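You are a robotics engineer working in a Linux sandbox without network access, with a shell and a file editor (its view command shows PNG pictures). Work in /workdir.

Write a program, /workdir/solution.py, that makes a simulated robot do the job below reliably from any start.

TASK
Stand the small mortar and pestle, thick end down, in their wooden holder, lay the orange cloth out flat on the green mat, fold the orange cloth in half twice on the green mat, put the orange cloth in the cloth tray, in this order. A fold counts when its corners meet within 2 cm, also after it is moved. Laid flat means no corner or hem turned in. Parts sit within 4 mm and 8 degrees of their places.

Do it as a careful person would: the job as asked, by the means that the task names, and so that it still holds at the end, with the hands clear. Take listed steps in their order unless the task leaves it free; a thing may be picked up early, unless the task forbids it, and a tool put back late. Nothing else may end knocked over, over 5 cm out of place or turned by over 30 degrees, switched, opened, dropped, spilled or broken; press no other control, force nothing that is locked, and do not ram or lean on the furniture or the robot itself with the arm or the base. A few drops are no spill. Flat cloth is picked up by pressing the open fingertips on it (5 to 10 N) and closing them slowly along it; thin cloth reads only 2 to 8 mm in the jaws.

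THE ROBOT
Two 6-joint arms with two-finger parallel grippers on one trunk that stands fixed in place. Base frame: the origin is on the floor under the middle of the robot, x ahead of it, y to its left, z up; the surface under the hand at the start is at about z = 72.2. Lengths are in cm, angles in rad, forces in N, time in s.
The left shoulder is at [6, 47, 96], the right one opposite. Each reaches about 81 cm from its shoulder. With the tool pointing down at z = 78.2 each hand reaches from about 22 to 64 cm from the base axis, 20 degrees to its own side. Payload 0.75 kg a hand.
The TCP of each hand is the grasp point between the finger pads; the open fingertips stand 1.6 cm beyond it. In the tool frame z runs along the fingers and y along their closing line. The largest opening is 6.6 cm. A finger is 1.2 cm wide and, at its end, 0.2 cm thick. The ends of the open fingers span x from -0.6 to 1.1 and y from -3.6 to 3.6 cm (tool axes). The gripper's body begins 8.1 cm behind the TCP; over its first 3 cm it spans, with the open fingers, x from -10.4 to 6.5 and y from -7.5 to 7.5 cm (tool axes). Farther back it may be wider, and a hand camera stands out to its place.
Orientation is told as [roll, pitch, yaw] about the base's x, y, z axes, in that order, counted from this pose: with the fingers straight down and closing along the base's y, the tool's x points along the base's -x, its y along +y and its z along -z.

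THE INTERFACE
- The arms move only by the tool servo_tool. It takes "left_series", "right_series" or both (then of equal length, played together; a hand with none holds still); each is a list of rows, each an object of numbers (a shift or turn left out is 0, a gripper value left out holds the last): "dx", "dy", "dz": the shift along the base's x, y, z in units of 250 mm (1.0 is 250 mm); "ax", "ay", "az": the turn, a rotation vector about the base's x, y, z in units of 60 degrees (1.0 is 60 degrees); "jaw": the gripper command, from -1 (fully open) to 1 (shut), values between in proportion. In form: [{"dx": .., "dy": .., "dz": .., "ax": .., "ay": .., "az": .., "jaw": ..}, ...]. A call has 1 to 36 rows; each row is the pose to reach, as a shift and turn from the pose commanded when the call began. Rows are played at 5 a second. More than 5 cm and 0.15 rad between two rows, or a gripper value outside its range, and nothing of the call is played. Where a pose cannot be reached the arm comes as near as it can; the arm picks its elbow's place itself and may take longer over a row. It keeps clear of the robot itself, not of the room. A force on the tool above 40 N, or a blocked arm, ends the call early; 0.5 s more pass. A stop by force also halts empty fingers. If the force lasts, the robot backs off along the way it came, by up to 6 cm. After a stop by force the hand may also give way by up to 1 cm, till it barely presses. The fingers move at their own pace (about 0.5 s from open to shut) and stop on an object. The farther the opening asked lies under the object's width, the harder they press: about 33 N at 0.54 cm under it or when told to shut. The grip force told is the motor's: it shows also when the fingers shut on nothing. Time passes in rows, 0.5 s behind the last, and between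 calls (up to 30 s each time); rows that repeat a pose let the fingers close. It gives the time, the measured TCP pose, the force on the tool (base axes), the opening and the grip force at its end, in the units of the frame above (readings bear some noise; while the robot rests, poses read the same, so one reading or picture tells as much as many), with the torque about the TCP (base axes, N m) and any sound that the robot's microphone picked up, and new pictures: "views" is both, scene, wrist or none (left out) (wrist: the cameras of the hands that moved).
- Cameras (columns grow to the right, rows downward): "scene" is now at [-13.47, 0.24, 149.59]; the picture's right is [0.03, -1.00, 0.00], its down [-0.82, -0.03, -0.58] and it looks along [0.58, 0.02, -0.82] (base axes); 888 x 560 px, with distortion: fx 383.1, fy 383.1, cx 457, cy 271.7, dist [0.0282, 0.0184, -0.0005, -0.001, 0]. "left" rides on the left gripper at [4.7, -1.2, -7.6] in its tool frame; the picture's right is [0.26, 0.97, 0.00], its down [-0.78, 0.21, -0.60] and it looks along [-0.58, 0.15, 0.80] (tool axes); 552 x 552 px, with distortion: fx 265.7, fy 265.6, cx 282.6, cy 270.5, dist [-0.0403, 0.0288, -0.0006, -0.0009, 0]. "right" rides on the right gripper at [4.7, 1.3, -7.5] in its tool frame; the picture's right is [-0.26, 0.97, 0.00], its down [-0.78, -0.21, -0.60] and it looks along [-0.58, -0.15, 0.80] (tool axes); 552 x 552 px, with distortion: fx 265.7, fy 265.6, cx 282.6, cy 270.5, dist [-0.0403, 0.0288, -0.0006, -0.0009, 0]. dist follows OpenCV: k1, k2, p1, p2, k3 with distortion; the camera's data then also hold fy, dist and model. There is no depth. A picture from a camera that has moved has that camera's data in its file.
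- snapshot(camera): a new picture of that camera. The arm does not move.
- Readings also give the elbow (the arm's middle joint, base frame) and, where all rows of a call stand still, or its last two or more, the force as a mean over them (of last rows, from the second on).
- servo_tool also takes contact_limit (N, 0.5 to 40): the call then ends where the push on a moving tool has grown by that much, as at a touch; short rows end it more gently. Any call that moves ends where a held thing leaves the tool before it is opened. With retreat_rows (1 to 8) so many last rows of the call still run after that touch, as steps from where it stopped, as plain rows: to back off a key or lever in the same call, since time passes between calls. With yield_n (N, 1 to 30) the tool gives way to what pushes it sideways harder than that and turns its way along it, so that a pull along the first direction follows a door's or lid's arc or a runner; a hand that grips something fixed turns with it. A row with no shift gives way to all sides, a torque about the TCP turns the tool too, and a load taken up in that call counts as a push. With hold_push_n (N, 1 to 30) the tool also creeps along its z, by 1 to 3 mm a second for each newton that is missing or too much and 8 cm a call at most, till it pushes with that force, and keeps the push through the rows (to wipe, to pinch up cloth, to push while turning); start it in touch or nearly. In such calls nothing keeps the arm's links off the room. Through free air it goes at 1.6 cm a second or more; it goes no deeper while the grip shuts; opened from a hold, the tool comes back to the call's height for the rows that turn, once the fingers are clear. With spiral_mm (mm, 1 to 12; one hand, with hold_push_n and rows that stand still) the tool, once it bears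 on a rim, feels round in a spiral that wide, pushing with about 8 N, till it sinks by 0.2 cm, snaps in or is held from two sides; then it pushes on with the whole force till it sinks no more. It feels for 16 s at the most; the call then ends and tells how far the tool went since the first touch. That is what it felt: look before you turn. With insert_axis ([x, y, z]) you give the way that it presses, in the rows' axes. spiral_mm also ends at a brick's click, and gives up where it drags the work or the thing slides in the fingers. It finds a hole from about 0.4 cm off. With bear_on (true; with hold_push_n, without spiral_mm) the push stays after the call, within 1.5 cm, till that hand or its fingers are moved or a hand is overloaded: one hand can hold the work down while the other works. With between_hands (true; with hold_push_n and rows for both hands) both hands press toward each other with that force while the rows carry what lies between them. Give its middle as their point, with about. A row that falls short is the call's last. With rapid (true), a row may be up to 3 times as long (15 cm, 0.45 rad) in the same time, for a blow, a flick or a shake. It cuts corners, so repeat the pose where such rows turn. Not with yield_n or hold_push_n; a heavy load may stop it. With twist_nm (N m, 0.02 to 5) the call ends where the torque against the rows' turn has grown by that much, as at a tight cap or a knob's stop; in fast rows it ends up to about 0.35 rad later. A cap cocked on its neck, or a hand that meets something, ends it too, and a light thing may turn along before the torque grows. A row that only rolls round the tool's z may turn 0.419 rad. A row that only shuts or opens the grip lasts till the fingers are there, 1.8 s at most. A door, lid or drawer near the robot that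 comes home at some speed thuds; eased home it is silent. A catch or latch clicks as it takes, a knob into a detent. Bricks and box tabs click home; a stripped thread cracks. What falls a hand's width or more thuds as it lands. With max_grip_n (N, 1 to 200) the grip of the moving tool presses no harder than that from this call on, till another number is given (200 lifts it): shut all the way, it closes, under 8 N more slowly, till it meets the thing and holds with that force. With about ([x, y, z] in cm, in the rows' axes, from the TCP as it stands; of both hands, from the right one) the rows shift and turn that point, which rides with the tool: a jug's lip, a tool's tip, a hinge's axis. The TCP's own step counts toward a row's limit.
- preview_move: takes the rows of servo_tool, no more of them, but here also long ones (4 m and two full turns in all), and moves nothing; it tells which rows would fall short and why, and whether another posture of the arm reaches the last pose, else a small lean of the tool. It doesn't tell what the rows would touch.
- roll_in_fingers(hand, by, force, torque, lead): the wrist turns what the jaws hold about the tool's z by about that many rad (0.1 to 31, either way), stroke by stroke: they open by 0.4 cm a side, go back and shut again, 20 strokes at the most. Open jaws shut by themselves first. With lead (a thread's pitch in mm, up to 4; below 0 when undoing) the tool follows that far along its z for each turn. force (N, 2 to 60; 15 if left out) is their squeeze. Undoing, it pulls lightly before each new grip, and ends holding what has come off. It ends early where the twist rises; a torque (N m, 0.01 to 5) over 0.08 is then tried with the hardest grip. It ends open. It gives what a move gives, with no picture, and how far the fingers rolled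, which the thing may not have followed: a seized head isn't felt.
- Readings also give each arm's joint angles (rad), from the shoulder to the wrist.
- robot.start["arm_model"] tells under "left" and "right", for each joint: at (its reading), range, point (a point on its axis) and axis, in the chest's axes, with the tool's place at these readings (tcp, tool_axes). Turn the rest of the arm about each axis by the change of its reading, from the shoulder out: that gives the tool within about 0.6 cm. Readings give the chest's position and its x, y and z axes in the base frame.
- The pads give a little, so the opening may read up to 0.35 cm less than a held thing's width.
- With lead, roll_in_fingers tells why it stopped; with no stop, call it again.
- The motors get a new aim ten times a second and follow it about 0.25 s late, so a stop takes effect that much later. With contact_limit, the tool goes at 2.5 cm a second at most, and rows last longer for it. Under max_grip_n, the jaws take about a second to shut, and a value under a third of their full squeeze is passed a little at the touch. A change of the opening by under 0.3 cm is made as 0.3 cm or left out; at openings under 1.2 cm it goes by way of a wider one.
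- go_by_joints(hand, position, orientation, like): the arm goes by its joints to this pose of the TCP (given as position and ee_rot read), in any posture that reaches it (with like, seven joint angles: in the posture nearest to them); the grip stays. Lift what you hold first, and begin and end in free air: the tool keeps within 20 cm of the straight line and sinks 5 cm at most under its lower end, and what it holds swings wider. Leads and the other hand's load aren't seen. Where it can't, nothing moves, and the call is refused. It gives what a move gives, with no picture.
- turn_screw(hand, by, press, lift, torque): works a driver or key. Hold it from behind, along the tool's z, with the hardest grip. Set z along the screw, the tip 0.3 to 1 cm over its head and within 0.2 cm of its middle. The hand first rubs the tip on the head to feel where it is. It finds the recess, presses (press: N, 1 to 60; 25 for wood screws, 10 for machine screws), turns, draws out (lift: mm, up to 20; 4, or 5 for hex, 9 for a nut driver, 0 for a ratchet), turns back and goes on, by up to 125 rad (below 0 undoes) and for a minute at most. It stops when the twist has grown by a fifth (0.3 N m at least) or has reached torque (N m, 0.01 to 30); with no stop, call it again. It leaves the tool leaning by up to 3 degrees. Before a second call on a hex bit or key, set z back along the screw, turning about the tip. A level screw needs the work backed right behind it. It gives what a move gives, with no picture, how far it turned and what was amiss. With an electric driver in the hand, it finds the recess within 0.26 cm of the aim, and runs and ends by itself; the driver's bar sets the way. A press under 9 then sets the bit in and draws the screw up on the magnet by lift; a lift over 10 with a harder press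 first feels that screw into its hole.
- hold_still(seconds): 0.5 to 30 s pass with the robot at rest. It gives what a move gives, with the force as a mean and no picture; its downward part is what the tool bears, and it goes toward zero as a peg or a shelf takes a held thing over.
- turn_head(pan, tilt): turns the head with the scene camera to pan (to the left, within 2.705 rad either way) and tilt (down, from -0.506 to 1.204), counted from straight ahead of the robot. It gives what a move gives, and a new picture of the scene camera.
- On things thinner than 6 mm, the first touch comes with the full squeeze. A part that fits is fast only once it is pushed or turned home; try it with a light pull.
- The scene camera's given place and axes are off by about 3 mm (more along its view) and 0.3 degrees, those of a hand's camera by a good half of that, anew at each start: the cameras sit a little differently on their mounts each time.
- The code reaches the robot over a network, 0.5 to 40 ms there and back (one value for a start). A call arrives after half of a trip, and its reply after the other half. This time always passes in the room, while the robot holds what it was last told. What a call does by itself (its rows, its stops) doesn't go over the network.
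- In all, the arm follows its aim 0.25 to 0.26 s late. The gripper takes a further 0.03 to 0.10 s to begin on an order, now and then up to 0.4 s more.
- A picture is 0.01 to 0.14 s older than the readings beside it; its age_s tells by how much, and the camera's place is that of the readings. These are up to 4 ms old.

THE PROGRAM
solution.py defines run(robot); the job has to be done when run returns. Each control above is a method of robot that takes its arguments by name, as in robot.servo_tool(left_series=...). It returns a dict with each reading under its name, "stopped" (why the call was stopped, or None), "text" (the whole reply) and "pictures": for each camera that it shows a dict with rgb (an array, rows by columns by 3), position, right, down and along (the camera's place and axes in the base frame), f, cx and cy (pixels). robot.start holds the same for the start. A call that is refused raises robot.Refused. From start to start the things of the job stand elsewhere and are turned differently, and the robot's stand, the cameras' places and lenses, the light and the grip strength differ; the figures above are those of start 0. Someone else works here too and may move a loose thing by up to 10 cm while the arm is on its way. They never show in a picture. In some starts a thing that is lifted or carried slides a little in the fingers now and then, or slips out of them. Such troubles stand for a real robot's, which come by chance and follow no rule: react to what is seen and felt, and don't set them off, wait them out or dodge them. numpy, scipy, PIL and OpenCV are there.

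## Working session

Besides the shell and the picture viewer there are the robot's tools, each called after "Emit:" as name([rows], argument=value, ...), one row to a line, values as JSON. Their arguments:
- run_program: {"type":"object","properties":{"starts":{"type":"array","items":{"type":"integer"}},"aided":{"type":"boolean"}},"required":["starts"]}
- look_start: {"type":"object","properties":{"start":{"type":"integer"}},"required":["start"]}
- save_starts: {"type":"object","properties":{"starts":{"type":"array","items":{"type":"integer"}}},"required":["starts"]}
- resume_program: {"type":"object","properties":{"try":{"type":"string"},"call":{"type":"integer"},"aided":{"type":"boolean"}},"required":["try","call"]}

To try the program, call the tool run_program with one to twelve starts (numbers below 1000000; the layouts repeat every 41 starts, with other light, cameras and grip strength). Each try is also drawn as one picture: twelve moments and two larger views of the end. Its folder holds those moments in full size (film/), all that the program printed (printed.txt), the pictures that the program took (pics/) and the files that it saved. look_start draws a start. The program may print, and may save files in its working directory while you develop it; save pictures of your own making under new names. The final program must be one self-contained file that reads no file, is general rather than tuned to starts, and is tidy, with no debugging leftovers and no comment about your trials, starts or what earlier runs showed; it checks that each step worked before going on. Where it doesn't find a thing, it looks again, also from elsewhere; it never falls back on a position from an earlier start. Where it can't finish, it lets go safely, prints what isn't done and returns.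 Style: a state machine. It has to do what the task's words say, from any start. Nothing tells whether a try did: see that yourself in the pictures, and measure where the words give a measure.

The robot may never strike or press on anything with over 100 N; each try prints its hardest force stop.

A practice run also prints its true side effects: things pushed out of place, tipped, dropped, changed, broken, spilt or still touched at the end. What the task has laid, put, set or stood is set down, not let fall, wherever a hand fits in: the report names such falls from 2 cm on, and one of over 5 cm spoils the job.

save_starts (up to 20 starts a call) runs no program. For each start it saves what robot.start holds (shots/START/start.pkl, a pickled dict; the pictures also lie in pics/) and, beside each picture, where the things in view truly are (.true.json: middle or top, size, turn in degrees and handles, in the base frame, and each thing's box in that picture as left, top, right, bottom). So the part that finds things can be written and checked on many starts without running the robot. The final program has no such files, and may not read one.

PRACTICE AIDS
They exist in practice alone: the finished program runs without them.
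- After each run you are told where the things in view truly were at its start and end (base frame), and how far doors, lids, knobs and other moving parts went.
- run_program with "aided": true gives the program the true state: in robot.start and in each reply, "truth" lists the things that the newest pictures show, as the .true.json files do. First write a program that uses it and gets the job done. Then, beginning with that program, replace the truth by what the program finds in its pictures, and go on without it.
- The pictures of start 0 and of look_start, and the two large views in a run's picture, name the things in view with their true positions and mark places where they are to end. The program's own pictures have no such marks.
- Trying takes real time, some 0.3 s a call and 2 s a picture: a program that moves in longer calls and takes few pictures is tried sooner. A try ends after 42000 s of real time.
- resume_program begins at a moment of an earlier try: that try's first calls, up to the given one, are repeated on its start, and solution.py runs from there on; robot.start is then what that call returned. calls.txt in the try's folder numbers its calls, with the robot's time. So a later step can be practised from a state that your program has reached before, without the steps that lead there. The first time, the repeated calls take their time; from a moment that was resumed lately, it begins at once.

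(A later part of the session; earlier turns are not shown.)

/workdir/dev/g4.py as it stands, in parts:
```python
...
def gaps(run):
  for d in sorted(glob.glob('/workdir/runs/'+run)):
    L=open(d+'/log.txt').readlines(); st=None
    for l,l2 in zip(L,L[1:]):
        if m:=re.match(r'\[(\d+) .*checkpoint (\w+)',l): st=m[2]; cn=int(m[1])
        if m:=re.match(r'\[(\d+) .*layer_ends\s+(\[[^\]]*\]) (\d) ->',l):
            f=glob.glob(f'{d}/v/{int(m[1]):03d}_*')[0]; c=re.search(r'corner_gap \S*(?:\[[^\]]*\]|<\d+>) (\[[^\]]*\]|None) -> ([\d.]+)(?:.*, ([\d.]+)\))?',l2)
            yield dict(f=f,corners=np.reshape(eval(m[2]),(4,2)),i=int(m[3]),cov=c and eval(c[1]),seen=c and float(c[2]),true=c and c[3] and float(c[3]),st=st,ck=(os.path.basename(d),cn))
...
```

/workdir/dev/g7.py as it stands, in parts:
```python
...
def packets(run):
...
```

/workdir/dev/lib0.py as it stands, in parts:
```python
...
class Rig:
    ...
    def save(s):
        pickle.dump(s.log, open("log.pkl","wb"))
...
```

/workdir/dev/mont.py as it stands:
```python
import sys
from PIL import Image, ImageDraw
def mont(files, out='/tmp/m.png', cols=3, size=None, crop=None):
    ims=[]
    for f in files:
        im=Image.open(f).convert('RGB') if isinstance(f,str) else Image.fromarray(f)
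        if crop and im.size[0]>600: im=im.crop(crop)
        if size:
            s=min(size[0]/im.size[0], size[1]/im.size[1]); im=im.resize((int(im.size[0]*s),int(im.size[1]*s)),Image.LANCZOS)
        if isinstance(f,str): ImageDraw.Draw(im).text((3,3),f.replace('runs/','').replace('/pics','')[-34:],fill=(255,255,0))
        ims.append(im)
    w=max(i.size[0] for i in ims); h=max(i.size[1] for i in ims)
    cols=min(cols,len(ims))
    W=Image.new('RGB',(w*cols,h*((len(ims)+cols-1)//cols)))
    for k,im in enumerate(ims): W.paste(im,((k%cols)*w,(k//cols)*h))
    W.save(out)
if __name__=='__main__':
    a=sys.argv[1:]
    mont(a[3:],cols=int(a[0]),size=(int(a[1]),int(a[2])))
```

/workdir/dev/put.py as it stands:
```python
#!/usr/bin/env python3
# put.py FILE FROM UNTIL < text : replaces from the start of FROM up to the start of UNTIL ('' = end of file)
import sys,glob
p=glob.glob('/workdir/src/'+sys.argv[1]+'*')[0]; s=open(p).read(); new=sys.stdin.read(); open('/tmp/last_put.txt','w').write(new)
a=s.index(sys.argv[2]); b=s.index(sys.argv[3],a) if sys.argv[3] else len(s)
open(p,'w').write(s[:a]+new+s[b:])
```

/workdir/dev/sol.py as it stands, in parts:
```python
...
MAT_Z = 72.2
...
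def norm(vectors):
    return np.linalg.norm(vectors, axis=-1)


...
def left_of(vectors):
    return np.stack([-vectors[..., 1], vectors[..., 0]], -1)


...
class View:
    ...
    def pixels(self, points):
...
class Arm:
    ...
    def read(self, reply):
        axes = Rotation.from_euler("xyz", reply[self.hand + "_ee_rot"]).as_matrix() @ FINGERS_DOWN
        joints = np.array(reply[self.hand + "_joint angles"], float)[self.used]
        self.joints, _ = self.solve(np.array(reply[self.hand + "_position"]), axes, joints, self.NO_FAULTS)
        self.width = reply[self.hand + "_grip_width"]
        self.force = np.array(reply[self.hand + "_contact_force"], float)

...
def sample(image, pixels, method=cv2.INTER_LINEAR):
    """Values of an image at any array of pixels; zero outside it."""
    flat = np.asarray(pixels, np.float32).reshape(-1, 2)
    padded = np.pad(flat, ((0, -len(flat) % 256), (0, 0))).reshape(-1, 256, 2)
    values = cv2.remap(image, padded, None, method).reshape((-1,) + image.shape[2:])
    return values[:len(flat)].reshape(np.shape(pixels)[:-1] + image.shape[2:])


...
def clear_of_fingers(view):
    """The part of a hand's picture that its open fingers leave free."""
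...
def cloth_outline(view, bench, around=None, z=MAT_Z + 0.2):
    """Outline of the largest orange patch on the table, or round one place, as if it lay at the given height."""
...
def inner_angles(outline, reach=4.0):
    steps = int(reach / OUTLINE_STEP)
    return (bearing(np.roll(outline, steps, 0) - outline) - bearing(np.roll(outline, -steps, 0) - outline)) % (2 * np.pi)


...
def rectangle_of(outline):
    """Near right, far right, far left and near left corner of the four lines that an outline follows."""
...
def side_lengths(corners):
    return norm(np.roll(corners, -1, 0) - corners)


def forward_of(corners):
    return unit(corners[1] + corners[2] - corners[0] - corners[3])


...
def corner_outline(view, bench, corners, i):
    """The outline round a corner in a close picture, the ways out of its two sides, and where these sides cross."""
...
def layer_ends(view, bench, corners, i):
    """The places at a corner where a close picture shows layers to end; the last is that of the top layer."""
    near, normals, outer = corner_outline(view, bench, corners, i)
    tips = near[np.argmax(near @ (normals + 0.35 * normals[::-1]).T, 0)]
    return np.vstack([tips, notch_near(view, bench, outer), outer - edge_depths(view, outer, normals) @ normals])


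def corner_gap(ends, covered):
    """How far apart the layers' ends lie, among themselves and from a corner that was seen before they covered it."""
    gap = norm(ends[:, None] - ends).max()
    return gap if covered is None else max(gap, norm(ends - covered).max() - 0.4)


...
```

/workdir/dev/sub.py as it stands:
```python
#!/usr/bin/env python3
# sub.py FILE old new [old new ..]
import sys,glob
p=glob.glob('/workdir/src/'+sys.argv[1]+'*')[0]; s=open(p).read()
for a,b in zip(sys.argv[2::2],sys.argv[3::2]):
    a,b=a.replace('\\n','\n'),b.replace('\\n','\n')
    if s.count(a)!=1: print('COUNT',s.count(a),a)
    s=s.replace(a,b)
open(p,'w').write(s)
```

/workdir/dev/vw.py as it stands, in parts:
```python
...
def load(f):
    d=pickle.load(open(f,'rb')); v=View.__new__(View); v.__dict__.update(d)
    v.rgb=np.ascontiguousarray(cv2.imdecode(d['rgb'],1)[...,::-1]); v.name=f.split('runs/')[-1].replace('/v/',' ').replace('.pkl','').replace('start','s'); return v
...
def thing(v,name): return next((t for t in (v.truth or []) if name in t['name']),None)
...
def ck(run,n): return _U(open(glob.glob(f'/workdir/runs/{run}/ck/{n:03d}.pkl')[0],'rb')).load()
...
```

```bash
cd /workdir/dev && cat f5.py; cat > g8.py <<'E'
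from g7 import *
import pickle
out=[]
for p in packets(sys.argv[1]):
    b=p['b']; c=p['corners']; f=forward_of(c); B=np.array([f,left_of(f)])
    d=os.path.dirname(p['S'][0]['f']); num=lambda f:int(os.path.basename(f).split('_')[0])
    n1=int(p['v1'].name.split()[1].split('_')[0]); ns=num(p['S'][1]['f'])
    sc=sorted(glob.glob(d+'/*scene.pkl'),key=num)
    L=open(d+'/../log.txt').read()
    nf=[int(m[1]) for m in re.finditer(r'\[(\d+) .*checkpoint fold_once',L) if int(m[1])<ns][-1]
    fl=[load(f) for f in sorted(glob.glob(d+'/*.pkl'),key=num) if nf<=num(f)<ns and 'scene' not in f][0]
    F=np.array(thing(fl,'orange cloth')['own_corners']); near=set(np.argsort(F[:,0])[:2])
    hv=[load(f) for f in sorted(glob.glob(d+'/*.pkl'),key=num) if ns<num(f)<n1 and 'scene' not in f]
    St=np.array(thing(hv[0],'orange cloth')['own_corners']); near2=set(np.argsort(St[:,0])[:2])
    order=[next(i for i in range(4) if (i in near)==a and (i in near2)==b_) for a,b_ in((0,0),(1,0),(1,1),(0,1))]
    T=p['T'][order]; St=St[order]
    S0=np.array(thing(load(p['S'][0]['f']),'orange cloth')['own_corners'])[order]
    ssc=[load(f) for f in sc if ns<num(f)<num(d+'/'+hv[0].name.split()[1])+1]
    sl=side_lengths(rectangle_of(cloth_outline(ssc[-1],b)))
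    p.update(T=T,St=St,S0=S0,B=B,sl=sl,hv=[v.name for v in hv],d=d,Sv=[load(s['f']) for s in p['S']],order=order)
    out.append(p)
pickle.dump(out,open('/tmp/packets.pkl','wb'))
E
python3 g8.py '101*'; cat > g9.py <<'E'
from vw import *
P=pickle.load(open('/tmp/packets.pkl','rb')); P.sort(key=lambda p:-p['true'])
f2=lambda a:'%5.1f%5.1f'%tuple(a)
print('name true | L1-L4, L2-L1, L3-L4 | strip L2-L1, L3-L4(mirrored) | cov-top | 2*len-strip')
for p in P[:26]:
    B=p['B']; T=p['T'][:,:2]@B.T; S=p['St'][:,:2]@B.T; e=layer_ends(p['v1'],p['b'],p['corners'],2)
    print('%-9s %.1f'%(p['v2'].name[5:-5],p['true']),'|',f2(T[0]-T[3]),',',f2(T[1]-T[0]),',',f2(T[2]-T[3]),'|',f2(S[1]-S[0]),',',f2((S[2]-S[3])*(-1,1)),'|',f2(B@(p['cov']-e[-1])),'| %.1f'%(2*side_lengths(p['corners'])[2]-p['sl'][2]))
E
python3 g9.py
```

```text
import sys,glob,re,numpy as np
np.set_printoptions(precision=1,suppress=True,linewidth=200)
def folds(pat):
    for d in sorted(glob.glob('/workdir/runs/'+pat)):
        cur=None
        for l in open(d+'/log.txt'):
            if ' VAR ' in l: cur=dict(run=d.split('/')[-1],id=d[-3:].strip('t')+'@'+l[1:4],var=l.split()[-1],seen=[],n=[])
            if cur is None: continue
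            if ' SEEN ' in l: cur['seen'].append(eval(l.split('SEEN')[1])); cur['n'].append(int(l[1:].split()[0]))
            if ' HANDS ' in l: cur['hands']=np.array(eval(l.split('HANDS')[1]))
            if ' TC ' in l:
                tag,v=l.split(' TC ')[1].split(' ',1); cur[tag]=np.array(eval(v))
                if tag=='ironed':
                    b=cur['look1']; o=np.argsort(-b[:,2]); cur['top']=sorted(o[:2],key=lambda i:-b[i,1]); cur['bot']=sorted(o[2:],key=lambda i:-b[i,1])
                    if cur['var']=='f2': cur['top']=list(o[:2]); cur['bot']=sorted(o[2:],key=lambda i:cur['ironed'][i,2])
                    yield cur; cur=None
if __name__=='__main__':
  f=lambda v:'(%s)'%' '.join('%4.1f'%x for x in v)
  print('final(x y z) | held-hand x | drag x | iron x | bottom moved after look1, look2 | seen1 err, seen2 err (vs final)')
  for c in sorted(folds(sys.argv[1]),key=lambda c:c['var']):
    if c['var']=='f2':
        I=c['ironed']; b=c['bot'][0]; print('f2',c['id'],'rel bottom: 2nd',f((I[c['bot'][1]]-I[b])[:2]),'tops',*[f(I[t]-I[b]) for t in c['top']],'held',*[f(c['held'][t]-c['hands'][0][:3]) for t in c['top']],'bottom moved',f((I-c['look1'])[b,:2]),'seen',c['seen'][0][0] and f(c['seen'][0][0]-I[b,:2])); continue
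    for k in range(2):
        t,b=c['top'][k],c['bot'][k]; I=c['ironed']
        print(c['var'],c['id'],'LR'[k],f(I[t]-I[b]),f(c['held'][t]-c['hands'][k][:3]),'%4.1f %4.1f'%((c['free']-c['held'])[t,0],(I-c['free'])[t,0]),f([(c['look2']-c['look1'])[b,0],(I-c['look2'])[b,0]]),*[f(s[k]-I[b,:2]) if s[k] else None for s in c['seen']])
name true | L1-L4, L2-L1, L3-L4 | strip L2-L1, L3-L4(mirrored) | cov-top | 2*len-strip
248 1553  3.3 |  -1.4  2.4 ,  -0.3 -0.2 ,   0.5 -0.3 |  -0.1 -0.4 ,  -0.4  0.1 |  -0.2  3.1 | -1.7
247 1719  2.9 |   0.3 -0.7 ,  -1.0  0.7 ,   1.5 -1.8 |  -0.5  0.6 ,   0.2 -0.4 |   1.5  0.3 | 3.1
233 387   2.6 |   1.3 -2.3 ,  -0.6  1.0 ,   1.3 -0.6 |  -0.1  1.5 ,   0.2 -0.6 |   2.0 -0.6 | -0.5
232 1187  2.5 |  -1.5  0.5 ,   0.3  0.2 ,   0.7 -0.7 |   0.2  0.2 ,  -0.1 -0.4 |  -0.3  1.0 | 1.0
250 1251  2.4 |   0.4  0.1 ,  -0.2  1.1 ,   0.7 -1.1 |   0.4  1.6 ,   0.4 -0.7 |   1.8  2.0 | -1.5
233 636   2.4 |   1.3 -2.0 ,  -0.5  0.7 ,   1.1 -0.6 |  -0.6  1.0 ,  -0.2 -0.5 |   1.1 -0.1 | -0.8
248 868   2.3 |  -0.9 -0.9 ,  -0.4  0.3 ,   1.0 -0.6 |  -0.2  0.4 ,   0.4 -0.4 |  -0.3  0.1 | 1.2
246 1729  2.3 |   1.0 -0.9 ,   0.3 -0.7 ,   0.7  0.1 |   0.0 -1.0 ,  -0.2  0.3 |   1.7 -0.3 | -0.0
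232 828   2.3 |   0.7 -2.1 ,   0.3  1.5 ,   0.5 -0.1 |   0.1  1.5 ,  -0.1 -0.1 |   1.1  0.8 | 2.9
248 1117  2.2 |  -0.3  0.9 ,  -0.4  0.0 ,   0.4 -0.9 |   0.1  0.5 ,  -0.1 -1.2 |   0.9  1.6 | 0.8
250 1770  2.0 |  -1.0  1.5 ,  -0.0 -0.1 ,   0.2  0.5 |   0.3 -0.0 ,   0.0 -0.1 |   1.4  2.5 | -0.8
248 699   2.0 |   1.4 -1.3 ,  -0.7  0.6 ,   0.9 -1.3 |  -0.6  0.8 ,   0.5 -1.0 |   1.8  1.8 | -1.0
229 1619  1.9 |  -0.0 -0.3 ,  -0.5  0.1 ,   1.3 -0.8 |  -0.5 -0.2 ,   0.8 -0.4 |   0.7  0.1 | 1.8
229 648   1.9 |   0.9 -1.0 ,  -0.1 -0.0 ,   0.5 -0.2 |  -0.3  0.1 ,  -0.1 -0.3 |   1.0  0.3 | 0.8
251 1137  1.9 |   1.0 -1.2 ,  -0.4  0.5 ,   0.7 -0.9 |  -0.0  1.8 ,   0.5 -0.5 |   0.4  0.6 | -0.2
230 339   1.8 |   0.4 -1.0 ,  -0.2 -0.8 ,   0.4 -0.7 |  -0.3 -0.8 ,   0.2 -1.3 |   1.2 -0.5 | 1.0
250 990   1.8 |  -0.2  0.9 ,   0.3 -0.5 ,   0.5 -0.3 |   0.4 -0.5 ,  -0.4  0.1 |   1.8  1.4 | -0.0
249 1225  1.7 |   0.8 -0.1 ,  -0.1 -0.6 ,   1.0 -1.4 |  -0.2 -0.6 ,   0.9 -0.7 |   0.6  0.9 | 0.6
248 1737  1.7 |   1.0 -1.1 ,  -0.2  0.2 ,   0.2 -0.6 |   0.8  1.7 ,  -0.2 -1.0 |   1.2 -0.3 | -0.9
231 1530  1.7 |   0.5  0.3 ,  -0.0 -0.4 ,   0.8 -0.6 |   0.1 -0.4 ,   0.3 -0.4 |   0.8  0.8 | 2.0
247 903   1.7 |   0.4 -0.8 ,  -0.1 -0.1 ,   0.8 -0.6 |  -0.2 -0.1 ,  -0.2 -0.3 |   0.6  0.1 | 1.1
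233 930   1.6 |   0.4 -1.0 ,  -0.3 -0.7 ,   1.2 -0.5 |  -0.3 -1.1 ,   0.5 -0.1 |   1.1 -0.6 | -0.2
230 906   1.5 |  -0.6 -0.4 ,  -0.2  0.3 ,   0.1 -0.2 |  -0.1  0.3 ,  -0.6 -0.7 |   0.3  0.5 | 1.3
229 1474  1.5 |   0.6 -1.2 ,  -0.9  0.3 ,   0.9 -0.8 |  -1.1  0.6 ,   0.3 -1.1 |   1.3 -0.2 | 0.5
234 346   1.5 |  -0.2  0.9 ,   0.3 -0.9 ,   0.1 -0.5 |   0.1 -1.2 ,  -0.8 -0.3 |   0.9  1.2 | 0.5
251 566   1.5 |  -0.2 -1.0 ,   0.1 -0.5 ,   0.0  0.0 |  -0.2 -0.5 ,  -0.5  0.0 |   0.7 -0.7 | -0.0
```

```bash
cd /workdir/dev && cat > g10.py <<'E'
from g4 import *
R=[]; num=lambda f:int(os.path.basename(f).split('_')[0])
for r in ('098*','101*'):
  for g in gaps(r):
    if g['st']!='check_strip' or not g['cov']: continue
    v=load(g['f']); b=ck(*g['ck'])[0].bench; c=g['corners']; i=g['i']; f=forward_of(c); B=np.array([f,left_of(f)*(1 if i==2 else -1)])
    d=os.path.dirname(g['f']); L=open(d+'/../log.txt').read(); ns=num(g['f'])
    nf=[int(m[1]) for m in re.finditer(r'\[(\d+) .*checkpoint fold_once',L) if int(m[1])<ns][-1]
    fs=[f for f in sorted(glob.glob(d+'/*.pkl'),key=num) if nf<=num(f)<ns and 'scene' not in f]
    F=np.array(thing(load(fs[0]),'orange cloth')['own_corners']); near=set(np.argsort(F[:,0])[:2])
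    sc=load([f for f in sorted(glob.glob(d+'/*scene.pkl'),key=num) if num(f)<num(fs[0])][-1]); S=side_lengths(rectangle_of(cloth_outline(sc,b)))[2 if i==2 else 0]
    T=np.array(thing(v,'orange cloth')['own_corners']); two=np.argsort(norm(T[:,:2]-c[i]))[:2]
    if len(near&set(two))!=1: continue
    t=next(k for k in two if k in near); bo=next(k for k in two if k not in near)
    Tl=np.array(thing(load(fs[-1]),'orange cloth')['own_corners'])
    try: e=layer_ends(v,b,c,i)
    except Exception: continue
    outer=corner_outline(v,b,c,i)[2]
    R.append([i,*B@(T[t]-T[bo])[:2],*B@(e[-1]-g['cov']),*B@(outer-e[-1]),2*side_lengths(c)[2 if i==2 else 0]-S,corner_gap(e,None),corner_gap(e,g['cov']),*B@(e[-1]-T[t,:2]),*B@(g['cov']-T[bo,:2])])
R=np.array(R); np.save('/tmp/strips.npy',R)
E
python3 g10.py; python3 - <<'E'
import numpy as np
np.set_printoptions(precision=2,suppress=True,linewidth=200)
R=np.load('/tmp/strips.npy')
for i in (2,1):
    r=R[R[:,0]==i]; print('corner',i,len(r),'true mean',r[:,1:3].mean(0),'std',r[:,1:3].std(0),'cov resid',(r[:,3:5]-r[:,1:3]).mean(0),(r[:,3:5]-r[:,1:3]).std(0),'top err',r[:,10:12].mean(0),r[:,10:12].std(0),'cov err',r[:,12:14].mean(0),r[:,12:14].std(0),'width resid',(r[:,7]-abs(r[:,1])).mean().round(2),(r[:,7]-abs(r[:,1])).std().round(2))
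r=R[R[:,1]>0.7]; r=r[np.argsort(r[:,1])]; print('i true | top-cov | depth | width | gap gapcov'); print(r[:,:10].round(1))
E
```

```text
corner 2 98 true mean [-0.3  -0.18] std [1.13 0.54] cov resid [-0.3  -0.07] [0.82 0.51] top err [-0.11 -0.04] [0.62 0.42] cov err [0.2  0.03] [0.8  0.47] width resid -0.85 1.35
corner 1 79 true mean [-0.01 -0.33] std [0.71 0.44] cov resid [-0.41 -0.27] [0.57 0.39] top err [-0.14 -0.22] [0.52 0.4 ] cov err [0.27 0.05] [0.62 0.37] width resid -0.48 1.22
i true | top-cov | depth | width | gap gapcov
[[ 2.   0.7 -0.2  0.6 -0.7  0.   0.7 -1.1  0.6  0.6]
 [ 1.   0.7 -0.8  0.5 -1.2 -0.   1.  -0.1  1.3  1.3]
 [ 1.   0.7 -0.7  0.4 -0.5 -0.   0.7 -0.9  1.4  1.4]
 [ 2.   0.8 -0.8 -0.2  0.1 -0.   1.2  1.5  1.3  1.3]
 [ 1.   0.8 -0.2 -0.4 -0.8  0.   0.8  1.7  1.2  1.2]
 [ 1.   0.8 -0.4  0.7 -1.   0.   0.9 -1.7  1.2  1.2]
 [ 1.   0.9 -1.1 -0.  -1.1  0.   1.4  0.3  1.7  1.7]
 [ 2.   1.  -1.3  1.  -0.7  0.   1.4 -2.6  1.9  1.9]
 [ 1.   1.  -0.7  0.7 -0.7  0.   0.7  0.   1.4  1.4]
 [ 1.   1.  -1.1  1.  -2.   0.1  1.8 -0.6  2.3  2.3]
 [ 1.   1.1 -0.6 -0.  -0.5  0.   1.1  0.3  1.6  1.6]
 [ 2.   1.1 -1.3  0.9 -0.8  0.   1.1 -1.2  2.1  2.1]
 [ 1.   1.1 -1.2  0.9 -1.1  0.   1.3 -1.1  1.8  1.8]
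 [ 2.   1.2 -0.5  0.9 -1.1 -0.   1.1 -1.4  1.7  1.7]
 [ 2.   1.4 -0.4  0.7  0.3  0.   0.9 -0.7  1.7  1.7]
 [ 1.   1.4 -1.3  0.9 -1.6  0.   1.7 -3.4  2.3  2.3]
 [ 1.   1.5 -0.1  1.  -0.6  0.   0.5 -0.5  0.4  0.8]
 [ 2.   1.6 -0.7  1.4 -0.7  0.   1.4 -2.1  2.3  2.3]
 [ 2.   1.7 -0.5  0.8 -1.2 -0.1  1.1 -0.4  2.1  2.1]
 [ 2.   1.7 -0.9  1.2 -0.9  0.   1.2 -2.2  2.2  2.2]
 [ 2.   1.7 -1.4  0.7 -2.   0.   1.8 -0.7  3.1  3.1]
 [ 2.   2.1 -0.9  1.1 -0.6  0.1  1.9 -1.1  3.6  3.6]
 [ 1.   2.7 -0.   1.4 -0.3  0.1  1.8 -1.9  1.1  1.1]]
```

```bash
cd /workdir/dev && cat > g11.py <<'E'
from vw import *
P=pickle.load(open('/tmp/packets.pkl','rb')); R=[]
for p in P:
    B=p['B']; T=p['T'][:,:2]@B.T; S=p['St'][:,:2]@B.T
    e1,e2=(layer_ends(p[k],p['b'],p['corners'],2)@B.T for k in('v1','v2')); cov=B@p['cov']
    lv=[n for n in p['hv'] if 'left' in n][-1]; Tl=np.array(thing(load(p['d']+'/'+lv.split()[1]+'.pkl'),'orange cloth')['own_corners'])[p['order']][:,:2]@B.T
    R.append([T[0]-T[3],T[1]-T[3],T[2]-T[3],T[1]-T[0],e1[-1]-T[3],e2[-1]-T[3],cov-Tl[:2].max(0),(T-Tl)[0],e1[:-1].max(0)-T.max(0),e2[:-1].max(0)-T.max(0),cov-e1[:-1].max(0)-(T[:2].max(0)-T.max(0)),cov-e2[:-1].max(0)-(T[:2].max(0)-T.max(0))])
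R=np.array(R)
for k,n in enumerate('L1-L4 L2-L4 L3-L4 L2-L1 top1err top2err coverr bottommoved outer1err outer2err covrel1 covrel2'.split()): print(n,np.median(R[:,k],0),R[:,k].std(0))
E
python3 g11.py
```

```text
L1-L4 [ 0.35 -0.44] [0.66 0.85]
L2-L4 [ 0.12 -0.29] [0.63 0.79]
L3-L4 [ 0.51 -0.54] [0.37 0.41]
L2-L1 [-0.2 -0. ] [0.31 0.51]
top1err [-0.11 -0.16] [0.45 0.41]
top2err [-0.38 -0.17] [0.45 0.52]
coverr [ 0.93 -0.07] [0.46 0.27]
bottommoved [ 0.09 -0.5 ] [0.61 0.21]
outer1err [-0.07 -0.12] [0.41 0.3 ]
outer2err [ 0.01 -0.1 ] [0.42 0.26]
covrel1 [0.58 0.63] [0.56 0.35]
covrel2 [0.54 0.49] [0.59 0.36]
```

```bash
cd /workdir/dev && cat > g12.py <<'E'
from vw import *
import sol
P=pickle.load(open('/tmp/packets.pkl','rb')); R=[]
def notch2(view, bench, corner):
    outline = cloth_outline(view, bench, corner)
    free = sample(clear_of_fingers(view).astype(np.float32), view.pixels(np.insert(outline, 2, MAT_Z + 0.2, axis=-1))) > 0.5
    hollow = np.where(free & (norm(outline - corner) < 4), inner_angles(outline, 0.5) - np.pi, 0)
    return outline[(hollow >= np.max([np.roll(hollow,k) for k in range(-2,3)],0))&(hollow>TH)]
old=sol.notch_near
for p in P:
    B=p['B']; r=[p['true']]
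    for TH in (None,0.46,0.3):
        sol.notch_near=old if TH is None else notch2
        e1,e2=(sol.layer_ends(p[k],p['b'],p['corners'],2)@B.T for k in('v1','v2')); r+=[corner_gap(e1,None),corner_gap(e2,None)]
    sol.notch_near=old; e1,e2=(sol.layer_ends(p[k],p['b'],p['corners'],2)@B.T for k in('v1','v2'))
    cov=B@p['cov']-0.55
    s=p['S'][1]; es=sol.layer_ends(p['Sv'][1],p['b'],s['corners'],1); f=forward_of(s['corners'])
    over=max(0,(es[-1]-s['cov'])@f+0.35) if s['cov'] else 0
    over2=((es[-1]-es)@f).max()
    r+=[norm(e1-cov).max(),norm(e2-cov).max(),norm(e2-cov+(0,over)).max(),norm(e2-cov+(0,(over+over2)/2)).max()]
    R.append((r,p['v2'].name[5:-5]))
R.sort()
print('true | s1 s2 | all notches | lower thr | cov1 cov2 | with overshoot')
F='%.1f | %.1f %.1f | %.1f %.1f | %.1f %.1f | %.1f %.1f | %.1f %.1f'
for a,c in zip(R[::2],R[1::2]+[R[-1]]): print(F%tuple(a[0]),'%-9s'%a[1],'   ',F%tuple(c[0]),c[1])
np.save('/tmp/R.npy',[r for r,_ in R])
E
python3 g12.py; grep -n OUTLINE_STEP ../src/10_core.py | head -2
```

```text
true | s1 s2 | all notches | lower thr | cov1 cov2 | with overshoot
0.5 | 0.4 0.5 | 0.4 0.5 | 0.4 0.5 | 0.3 0.4 | 0.4 0.5 251 720       0.8 | 0.8 0.9 | 0.8 0.9 | 0.8 0.9 | 0.5 0.7 | 0.8 0.8 251 1272
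0.9 | 0.8 1.2 | 0.8 1.2 | 0.8 1.2 | 0.7 0.9 | 0.9 0.9 230 1791      0.9 | 0.7 0.8 | 0.7 0.8 | 0.7 0.8 | 1.3 1.3 | 1.3 1.3 251 988
0.9 | 0.6 0.8 | 0.6 0.8 | 0.6 0.8 | 0.4 0.7 | 0.8 1.0 229 343       0.9 | 0.9 0.8 | 0.9 0.8 | 0.9 0.8 | 1.2 1.2 | 1.2 1.1 232 635
0.9 | 1.1 0.9 | 1.1 0.9 | 1.1 2.0 | 1.2 1.2 | 1.2 1.1 250 1404      1.0 | 0.3 0.4 | 0.3 0.4 | 0.3 0.4 | 0.7 0.9 | 1.2 1.1 232 363
1.0 | 0.7 0.8 | 0.7 0.8 | 0.7 0.8 | 0.5 0.4 | 0.9 0.9 231 539       1.0 | 1.0 1.0 | 1.0 1.0 | 1.0 1.0 | 1.3 1.1 | 1.1 1.1 250 344
1.1 | 0.6 1.1 | 0.6 1.1 | 0.6 1.1 | 1.3 1.2 | 1.3 1.2 247 1495      1.1 | 0.7 1.2 | 0.7 1.2 | 0.7 1.2 | 0.7 1.0 | 1.0 1.1 233 1573
1.2 | 1.2 1.2 | 1.2 1.2 | 1.2 1.2 | 1.0 1.1 | 1.1 1.1 246 776       1.2 | 1.1 1.2 | 1.1 1.2 | 1.1 1.2 | 2.1 2.0 | 2.0 2.0 229 1306
1.2 | 0.4 0.3 | 0.4 0.3 | 0.4 0.3 | 0.8 0.5 | 0.2 0.3 231 1021      1.3 | 0.5 1.0 | 0.5 1.0 | 0.5 1.0 | 0.5 0.7 | 0.7 0.7 230 1508
1.3 | 0.5 0.9 | 0.5 0.9 | 0.5 0.9 | 0.7 1.0 | 1.0 1.1 232 1317      1.4 | 0.4 0.5 | 0.4 0.5 | 0.4 0.5 | 1.0 1.2 | 1.2 1.2 230 617
1.4 | 1.2 1.5 | 1.2 1.5 | 1.2 1.5 | 1.3 1.5 | 1.5 1.5 230 1659      1.5 | 1.3 1.7 | 1.3 1.7 | 1.3 1.7 | 1.2 1.1 | 1.0 1.0 233 1179
1.5 | 1.6 1.6 | 1.6 1.6 | 1.6 1.6 | 1.4 1.2 | 1.1 1.2 250 758       1.5 | 0.2 0.4 | 0.2 0.4 | 0.2 0.4 | 1.3 1.3 | 1.3 1.3 251 566
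1.5 | 1.2 1.3 | 1.2 1.3 | 1.2 1.3 | 0.7 0.8 | 0.8 0.8 234 346       1.5 | 1.5 1.5 | 1.5 1.5 | 1.5 1.5 | 1.1 1.3 | 1.6 1.7 229 1474
1.5 | 0.3 0.7 | 0.3 0.7 | 0.3 0.7 | 0.4 0.4 | 0.7 0.7 230 906       1.6 | 1.4 1.5 | 1.4 1.5 | 1.4 1.5 | 1.3 1.4 | 1.4 1.4 233 930
1.7 | 1.1 1.5 | 1.1 1.5 | 1.1 1.5 | 0.8 0.8 | 1.0 1.1 247 903       1.7 | 0.8 1.2 | 0.8 1.2 | 0.8 1.2 | 0.4 0.7 | 0.7 0.7 231 1530
1.7 | 1.4 1.6 | 1.4 1.6 | 1.4 1.6 | 1.4 1.6 | 1.6 1.6 248 1737      1.7 | 1.3 1.8 | 1.3 1.8 | 1.8 1.8 | 1.4 1.3 | 1.3 1.3 249 1225
1.8 | 1.5 2.0 | 1.5 2.0 | 1.5 2.0 | 1.6 2.3 | 2.3 2.3 250 990       1.8 | 1.1 1.2 | 1.1 1.2 | 1.1 1.2 | 1.3 1.5 | 1.5 1.5 230 339
1.9 | 1.7 1.8 | 1.7 1.8 | 1.7 1.8 | 1.5 2.0 | 1.9 1.8 251 1137      1.9 | 1.2 1.6 | 1.2 1.6 | 1.2 1.6 | 0.7 0.9 | 0.9 0.9 229 648
1.9 | 1.8 1.7 | 1.8 1.7 | 1.8 1.7 | 1.2 1.2 | 1.2 1.1 229 1619      2.0 | 2.0 2.0 | 2.0 2.0 | 2.0 2.0 | 1.8 2.1 | 1.9 2.0 248 699
2.0 | 2.1 2.3 | 2.1 2.3 | 2.1 2.3 | 2.1 2.1 | 2.1 2.1 250 1770      2.2 | 1.7 1.6 | 1.7 1.6 | 1.7 1.6 | 1.5 1.5 | 1.5 1.5 248 1117
2.3 | 0.9 1.2 | 0.9 1.2 | 0.9 1.2 | 0.6 0.8 | 1.5 1.0 232 828       2.3 | 1.9 1.6 | 1.9 1.6 | 1.9 1.6 | 1.4 1.6 | 1.6 1.6 246 1729
2.3 | 1.4 1.3 | 1.4 1.3 | 1.4 1.3 | 2.0 2.2 | 2.2 2.2 248 868       2.4 | 1.2 1.4 | 1.2 1.4 | 1.6 2.2 | 0.8 1.2 | 1.5 1.8 233 636
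2.4 | 2.1 1.9 | 2.1 1.9 | 2.1 3.8 | 2.2 2.1 | 2.1 1.7 250 1251      2.5 | 2.5 2.4 | 2.5 2.4 | 2.5 2.4 | 1.9 1.9 | 1.9 1.9 232 1187
2.6 | 1.5 1.6 | 1.5 1.6 | 1.5 1.6 | 2.0 2.0 | 2.8 2.8 233 387       2.9 | 2.5 2.7 | 2.5 2.7 | 2.5 2.7 | 1.8 1.8 | 1.5 1.4 247 1719
3.3 | 3.5 3.6 | 3.5 3.6 | 3.5 3.6 | 3.1 3.1 | 3.1 3.1 248 1553      3.3 | 3.5 3.6 | 3.5 3.6 | 3.5 3.6 | 3.1 3.1 | 3.1 3.1 248 1553
```

```bash
cd /workdir && python3 dev/sub.py 50 '    """The step in the outline, if any, where one layer'"'"'s corner stands out beyond another'"'"'s side."""' '    """The steps in the outline, if any, where one layer'"'"'s corner stands out beyond another'"'"'s side."""' 'def notch_near(' 'def notches_near(' 'notch_near(view, bench, outer)' 'notches_near(view, bench, outer)' '    return outline[hollow >= max(hollow.max(), 0.46)]' '    return outline[(hollow > 0.33) & (hollow >= np.max([np.roll(hollow, k) for k in range(-2, 3)], 0))]'
python3 dev/put.py 50 'def corner_gap' '' <<'E'
def corner_gap(ends, covered):
    """How far apart the layers' ends lie, counting in those that were seen before the fold covered them."""
    ends = np.vstack([ends, *covered])
    return norm(ends[:, None] - ends).max()


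E
cat > dev/g13.py <<'E'
from vw import *
P=pickle.load(open('/tmp/packets.pkl','rb')); R=[]
for p in P:
    B=p['B']; T=p['T'][:,:2]@B.T; s=p['S'][1]; es=layer_ends(p['Sv'][1],p['b'],s['corners'],1); f=forward_of(s['corners'])
    cs=[s['cov']-0.27*(f-left_of(f))] if s['cov'] else []
    st=np.ptp(np.vstack([es,*cs])@f)
    e2=layer_ends(p['v2'],p['b'],p['corners'],2)@B.T; cov=B@p['cov']-0.54
    R.append([p['true'],abs(T[1]-T[0])[1],st,np.ptp(es@f),corner_gap(es,cs),corner_gap(e2,[cov]),corner_gap(e2,[cov,cov-(0,st)]),corner_gap(e2,[cov,cov-(0,max(0,st-0.3))])])
R=np.array(R); print(np.corrcoef(R[:,1:4].T)[0],R[:,1:4].mean(0),np.polyfit(R[:,2],R[:,1],1))
for k in (5,6,7):
    print(k,'bad',np.sort(R[R[:,0]>2.05,k]),[(t,int((R[:,k]<t).sum()),R[R[:,k]<t,0].max().round(1)) for t in (1.3,1.4,1.5,1.6)])
E
dev/b >/dev/null; cd dev; python3 g13.py
```

```text
[1.   0.48 0.4 ] [0.4  0.84 0.71] [0.34 0.12]
5 bad [1.16 1.6  1.64 2.03 2.14 2.17 2.39 2.66 3.64 3.95] [(1.3, 18, np.float64(2.3)), (1.4, 21, np.float64(2.3)), (1.5, 23, np.float64(2.3)), (1.6, 28, np.float64(2.3))]
6 bad [1.4  1.6  1.89 2.16 2.19 2.39 2.66 2.88 3.64 3.95] [(1.3, 11, np.float64(1.5)), (1.4, 12, np.float64(1.5)), (1.5, 16, np.float64(2.3)), (1.6, 18, np.float64(2.3))]
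7 bad [1.17 1.6  1.74 2.14 2.17 2.39 2.64 2.66 3.64 3.95] [(1.3, 13, np.float64(2.3)), (1.4, 17, np.float64(2.3)), (1.5, 18, np.float64(2.3)), (1.6, 22, np.float64(2.3))]
```

```bash
cd /workdir/dev && sed -e 's/    R.append(.*/    R.append([ns+1e4*int(d.split("start")[1][:-2]),i,*B@(T[t]-T[bo])[:2],norm(T[t]-T[bo]),g["seen"],corner_gap(e,[]),*[corner_gap(e,[g["cov"]-k*B.sum(0)]) for k in (0.27,0.5)]])/' g10.py > /tmp/g10b.py && PYTHONPATH=. python3 /tmp/g10b.py && python3 - <<'E'
import numpy as np
np.set_printoptions(precision=1,suppress=True,linewidth=200)
R=np.load('/tmp/strips.npy'); pl=np.hypot(R[:,2],R[:,3]); print(len(R))
for k in (5,6,7,8):
    for t in (1.4,1.55,1.7): a=R[:,k]<t; print(k,t,a.sum(),np.sort(pl[a])[-8:],np.sort(R[a,2])[-4:])
E
```

```text
Traceback (most recent call last):
  File "/tmp/g10b.py", line 1, in <module>
    from g4 import *
  File "/workdir/dev/g4.py", line 1, in <module>
    from vw import *
  File "/workdir/dev/vw.py", line 3, in <module>
    from sol import *
  File "/workdir/dev/sol.py", line 4, in <module>
    import cv2
ModuleNotFoundError: No module named 'cv2'
```

```bash
cd /workdir/dev && cp /tmp/g10b.py . && python3 g10b.py && python3 - <<'E'
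import numpy as np
np.set_printoptions(precision=1,suppress=True,linewidth=200)
R=np.load('/tmp/strips.npy'); pl=np.hypot(R[:,2],R[:,3]); print(len(R))
for k in (5,6,7,8):
    for t in (1.4,1.55,1.7): a=R[:,k]<t; print(k,t,a.sum(),np.sort(pl[a])[-8:],np.sort(R[a,2])[-4:])
E
```

```text
177
5 1.4 125 [1.1 1.1 1.1 1.1 1.1 1.2 1.3 1.5] [0.7 0.8 0.8 1.5]
5 1.55 138 [1.2 1.2 1.2 1.2 1.2 1.2 1.3 1.5] [0.8 0.8 1.  1.5]
5 1.7 142 [1.2 1.2 1.2 1.2 1.2 1.3 1.3 1.5] [0.8 1.  1.1 1.5]
6 1.4 127 [1.1 1.1 1.1 1.1 1.2 1.2 1.3 1.5] [0.7 0.8 0.8 1.5]
6 1.55 136 [1.1 1.2 1.2 1.2 1.2 1.2 1.3 1.5] [0.8 0.8 1.  1.5]
6 1.7 140 [1.2 1.2 1.2 1.2 1.3 1.3 1.5 1.5] [1.  1.1 1.4 1.5]
7 1.4 116 [1.1 1.1 1.1 1.1 1.1 1.2 1.3 1.5] [0.7 0.7 0.8 1.5]
7 1.55 131 [1.1 1.2 1.2 1.2 1.2 1.2 1.3 1.5] [0.8 0.8 1.  1.5]
7 1.7 136 [1.2 1.2 1.2 1.2 1.3 1.3 1.5 1.5] [1.  1.1 1.4 1.5]
8 1.4 115 [1.1 1.1 1.1 1.1 1.1 1.2 1.2 1.3] [0.7 0.7 0.7 0.8]
8 1.55 129 [1.1 1.2 1.2 1.2 1.2 1.2 1.3 1.5] [0.7 0.8 1.  1.5]
8 1.7 135 [1.2 1.2 1.2 1.2 1.3 1.3 1.5 1.5] [1.  1.1 1.4 1.5]
```

```bash
cd /workdir && python3 dev/sub.py 80 '        self.covered_corners = dict(zip((2, 1), seen))' '        self.covered_corners = {i: [tip + CURL * (pinch.along - ahead)]\n                                for i, tip, pinch in zip((2, 1)[:3 - layers], seen, pinches) if tip is not None}' 'self.covered_corners.get(i))' 'self.covered_corners.get(i, []))' 'STRIP_GAP = 1.55\nPACKET_GAP = 1.6' 'CURL = 0.5\nSTRIP_GAP = 1.5\nPACKET_GAP = 1.5' '        aside = (misses[0] if layers > 1 else misses.mean(0)) @ left_of(ahead)' '        aside = misses[0] @ left_of(ahead) - 0.2 if layers > 1 else misses.mean(0) @ left_of(ahead)'; grep -h -i "trouble" runs/101_*/log.txt | grep -v checkpoint | sed -e 's/^\[[^]]*\]//' | cut -c1-110 | sort | uniq -c | sort -rn |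 head -30; grep -i "cannot reach" runs/101_*/log.txt | cut -c1-160; cat dev/b; sed -n 1,200p dev/e34.py | head -50
```

```text
      5  TROUBLE Trouble there is no room to take the cloth @ spread take_hems
      4  TROUBLE Trouble the layers of the cloth slid apart @ fold_again take_both_layers
      4  TROUBLE Trouble the cloth is not where it was @ spread take_hems hover_over aim hem_near
      3  TROUBLE Trouble the right hand cannot reach [36.  19.2 73.4] @ lay_from_tip drop_hems reachable within_reach
      3  TROUBLE Trouble the mortar slipped out of the fingers @ relay_piece take_piece convey
      2  TROUBLE Trouble the right hand cannot reach [36.  19.  73.4] @ lay_from_tip drop_hems reachable within_reach
      2  TROUBLE Trouble the right hand cannot reach [36.  18.9 73.4] @ lay_from_tip drop_hems reachable within_reach
      2  TROUBLE Trouble the cloth slipped out of the fingers @ lay_from_side carry
      1  TROUBLE Trouble the right hand cannot reach [ 20.8  -7.  104.    1.6   0.   -0.4] @ lay_from_side carry move 
      1  TROUBLE Trouble the mortar slipped out of the fingers @ seat_piece take_piece convey
      1  TROUBLE Trouble the mortar is not where it was @ seat_piece take_piece pick_up
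      1  TROUBLE Trouble the mortar is not where it was @ relay_piece take_piece pick_up
      1  TROUBLE Trouble the left hand cannot reach [ 21.1   9.1 104.    1.6   0.    0.5] @ lay_from_side carry move c
      1  TROUBLE Trouble the hands cannot slide the cloth from where it lies @ spread slide
      1  TROUBLE Trouble the far corners are not in sight @ fold_once _fold2 fold
      1  TROUBLE Trouble the cloth slipped out of the fingers @ lay_from_tip carry
      1  TROUBLE Trouble stopped in row 7 (right hand): the force on the tool passed its limit at 40 N (the readings a
runs/101_start229/log.txt:[389 t=638 r=1084] TROUBLE Trouble the right hand cannot reach [36.  19.2 73.4] @ lay_from_tip drop_hems reachable within_reach
runs/101_start229/log.txt:[694 t=1262 r=2912] TROUBLE Trouble the right hand cannot reach [36.  19.2 73.4] @ lay_from_tip drop_hems reachable within_reach
runs/101_start232/log.txt:[681 t=1207 r=2641] TROUBLE Trouble the right hand cannot reach [36.  19.2 73.4] @ lay_from_tip drop_hems reachable within_reach
runs/101_start234/log.txt:[383 t=642 r=1094] TROUBLE Trouble the right hand cannot reach [36.  18.9 73.4] @ lay_from_tip drop_hems reachable within_reach
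runs/101_start234/log.txt:[490 t=893 r=1952] TROUBLE Trouble the right hand cannot reach [36.  18.9 73.4] @ lay_from_tip drop_hems reachable within_reach
runs/101_start246/log.txt:[822 t=1524 r=3507] TROUBLE Trouble the right hand cannot reach [36.  19.  73.4] @ lay_from_tip drop_hems reachable within_reach
runs/101_start247/log.txt:[355 t=534 r=817] TROUBLE Trouble the right hand cannot reach [ 20.8  -7.  104.    1.6   0.   -0.4] @ lay_from_side carry move command
runs/101_start247/log.txt:[949 t=1822 r=4235] TROUBLE Trouble the right hand cannot reach [36.  19.  73.4] @ lay_from_tip drop_hems reachable within_reach
runs/101_start249/log.txt:[354 t=602 r=1055] TROUBLE Trouble the left hand cannot reach [ 21.1   9.1 104.    1.6   0.    0.5] @ lay_from_side carry move command
#!/bin/bash
cd /workdir; dev/build.sh dev/xcloth.py dev/xjob.py dev/xpiece.py dev/e34.py dev/e37.py "$@"
DEV_STATES=int(_os.environ.get('N',62)); DEV_REAL=3300
def _step(self,state):
    checkpoint((self,state.__name__),state.__name__)
    SPY.states=SPY.__dict__.get('states',0)+1
    if state.__name__ in('draw_out','spread','find_piece') and (SPY.states>DEV_STATES or _tm.time()-SPY.t0>DEV_REAL): say('CUT'); return None
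    try: return state()
    except (Trouble,SPY.Refused,*MISREADINGS) as e:
        say('TROUBLE',type(e).__name__,e,'@',' '.join(f.name for f in _tb.extract_tb(e.__traceback__) if f.name not in('g','_step'))); self.troubles.append((state,str(e))); self.rig.look('scene')
        return self.recover
Job.step=_step
def drive(job,state):
    while state: state=job.step(state)
def main(robot):
    job=Job(robot); job.work(); say('NOTDONE',job.not_done())
```

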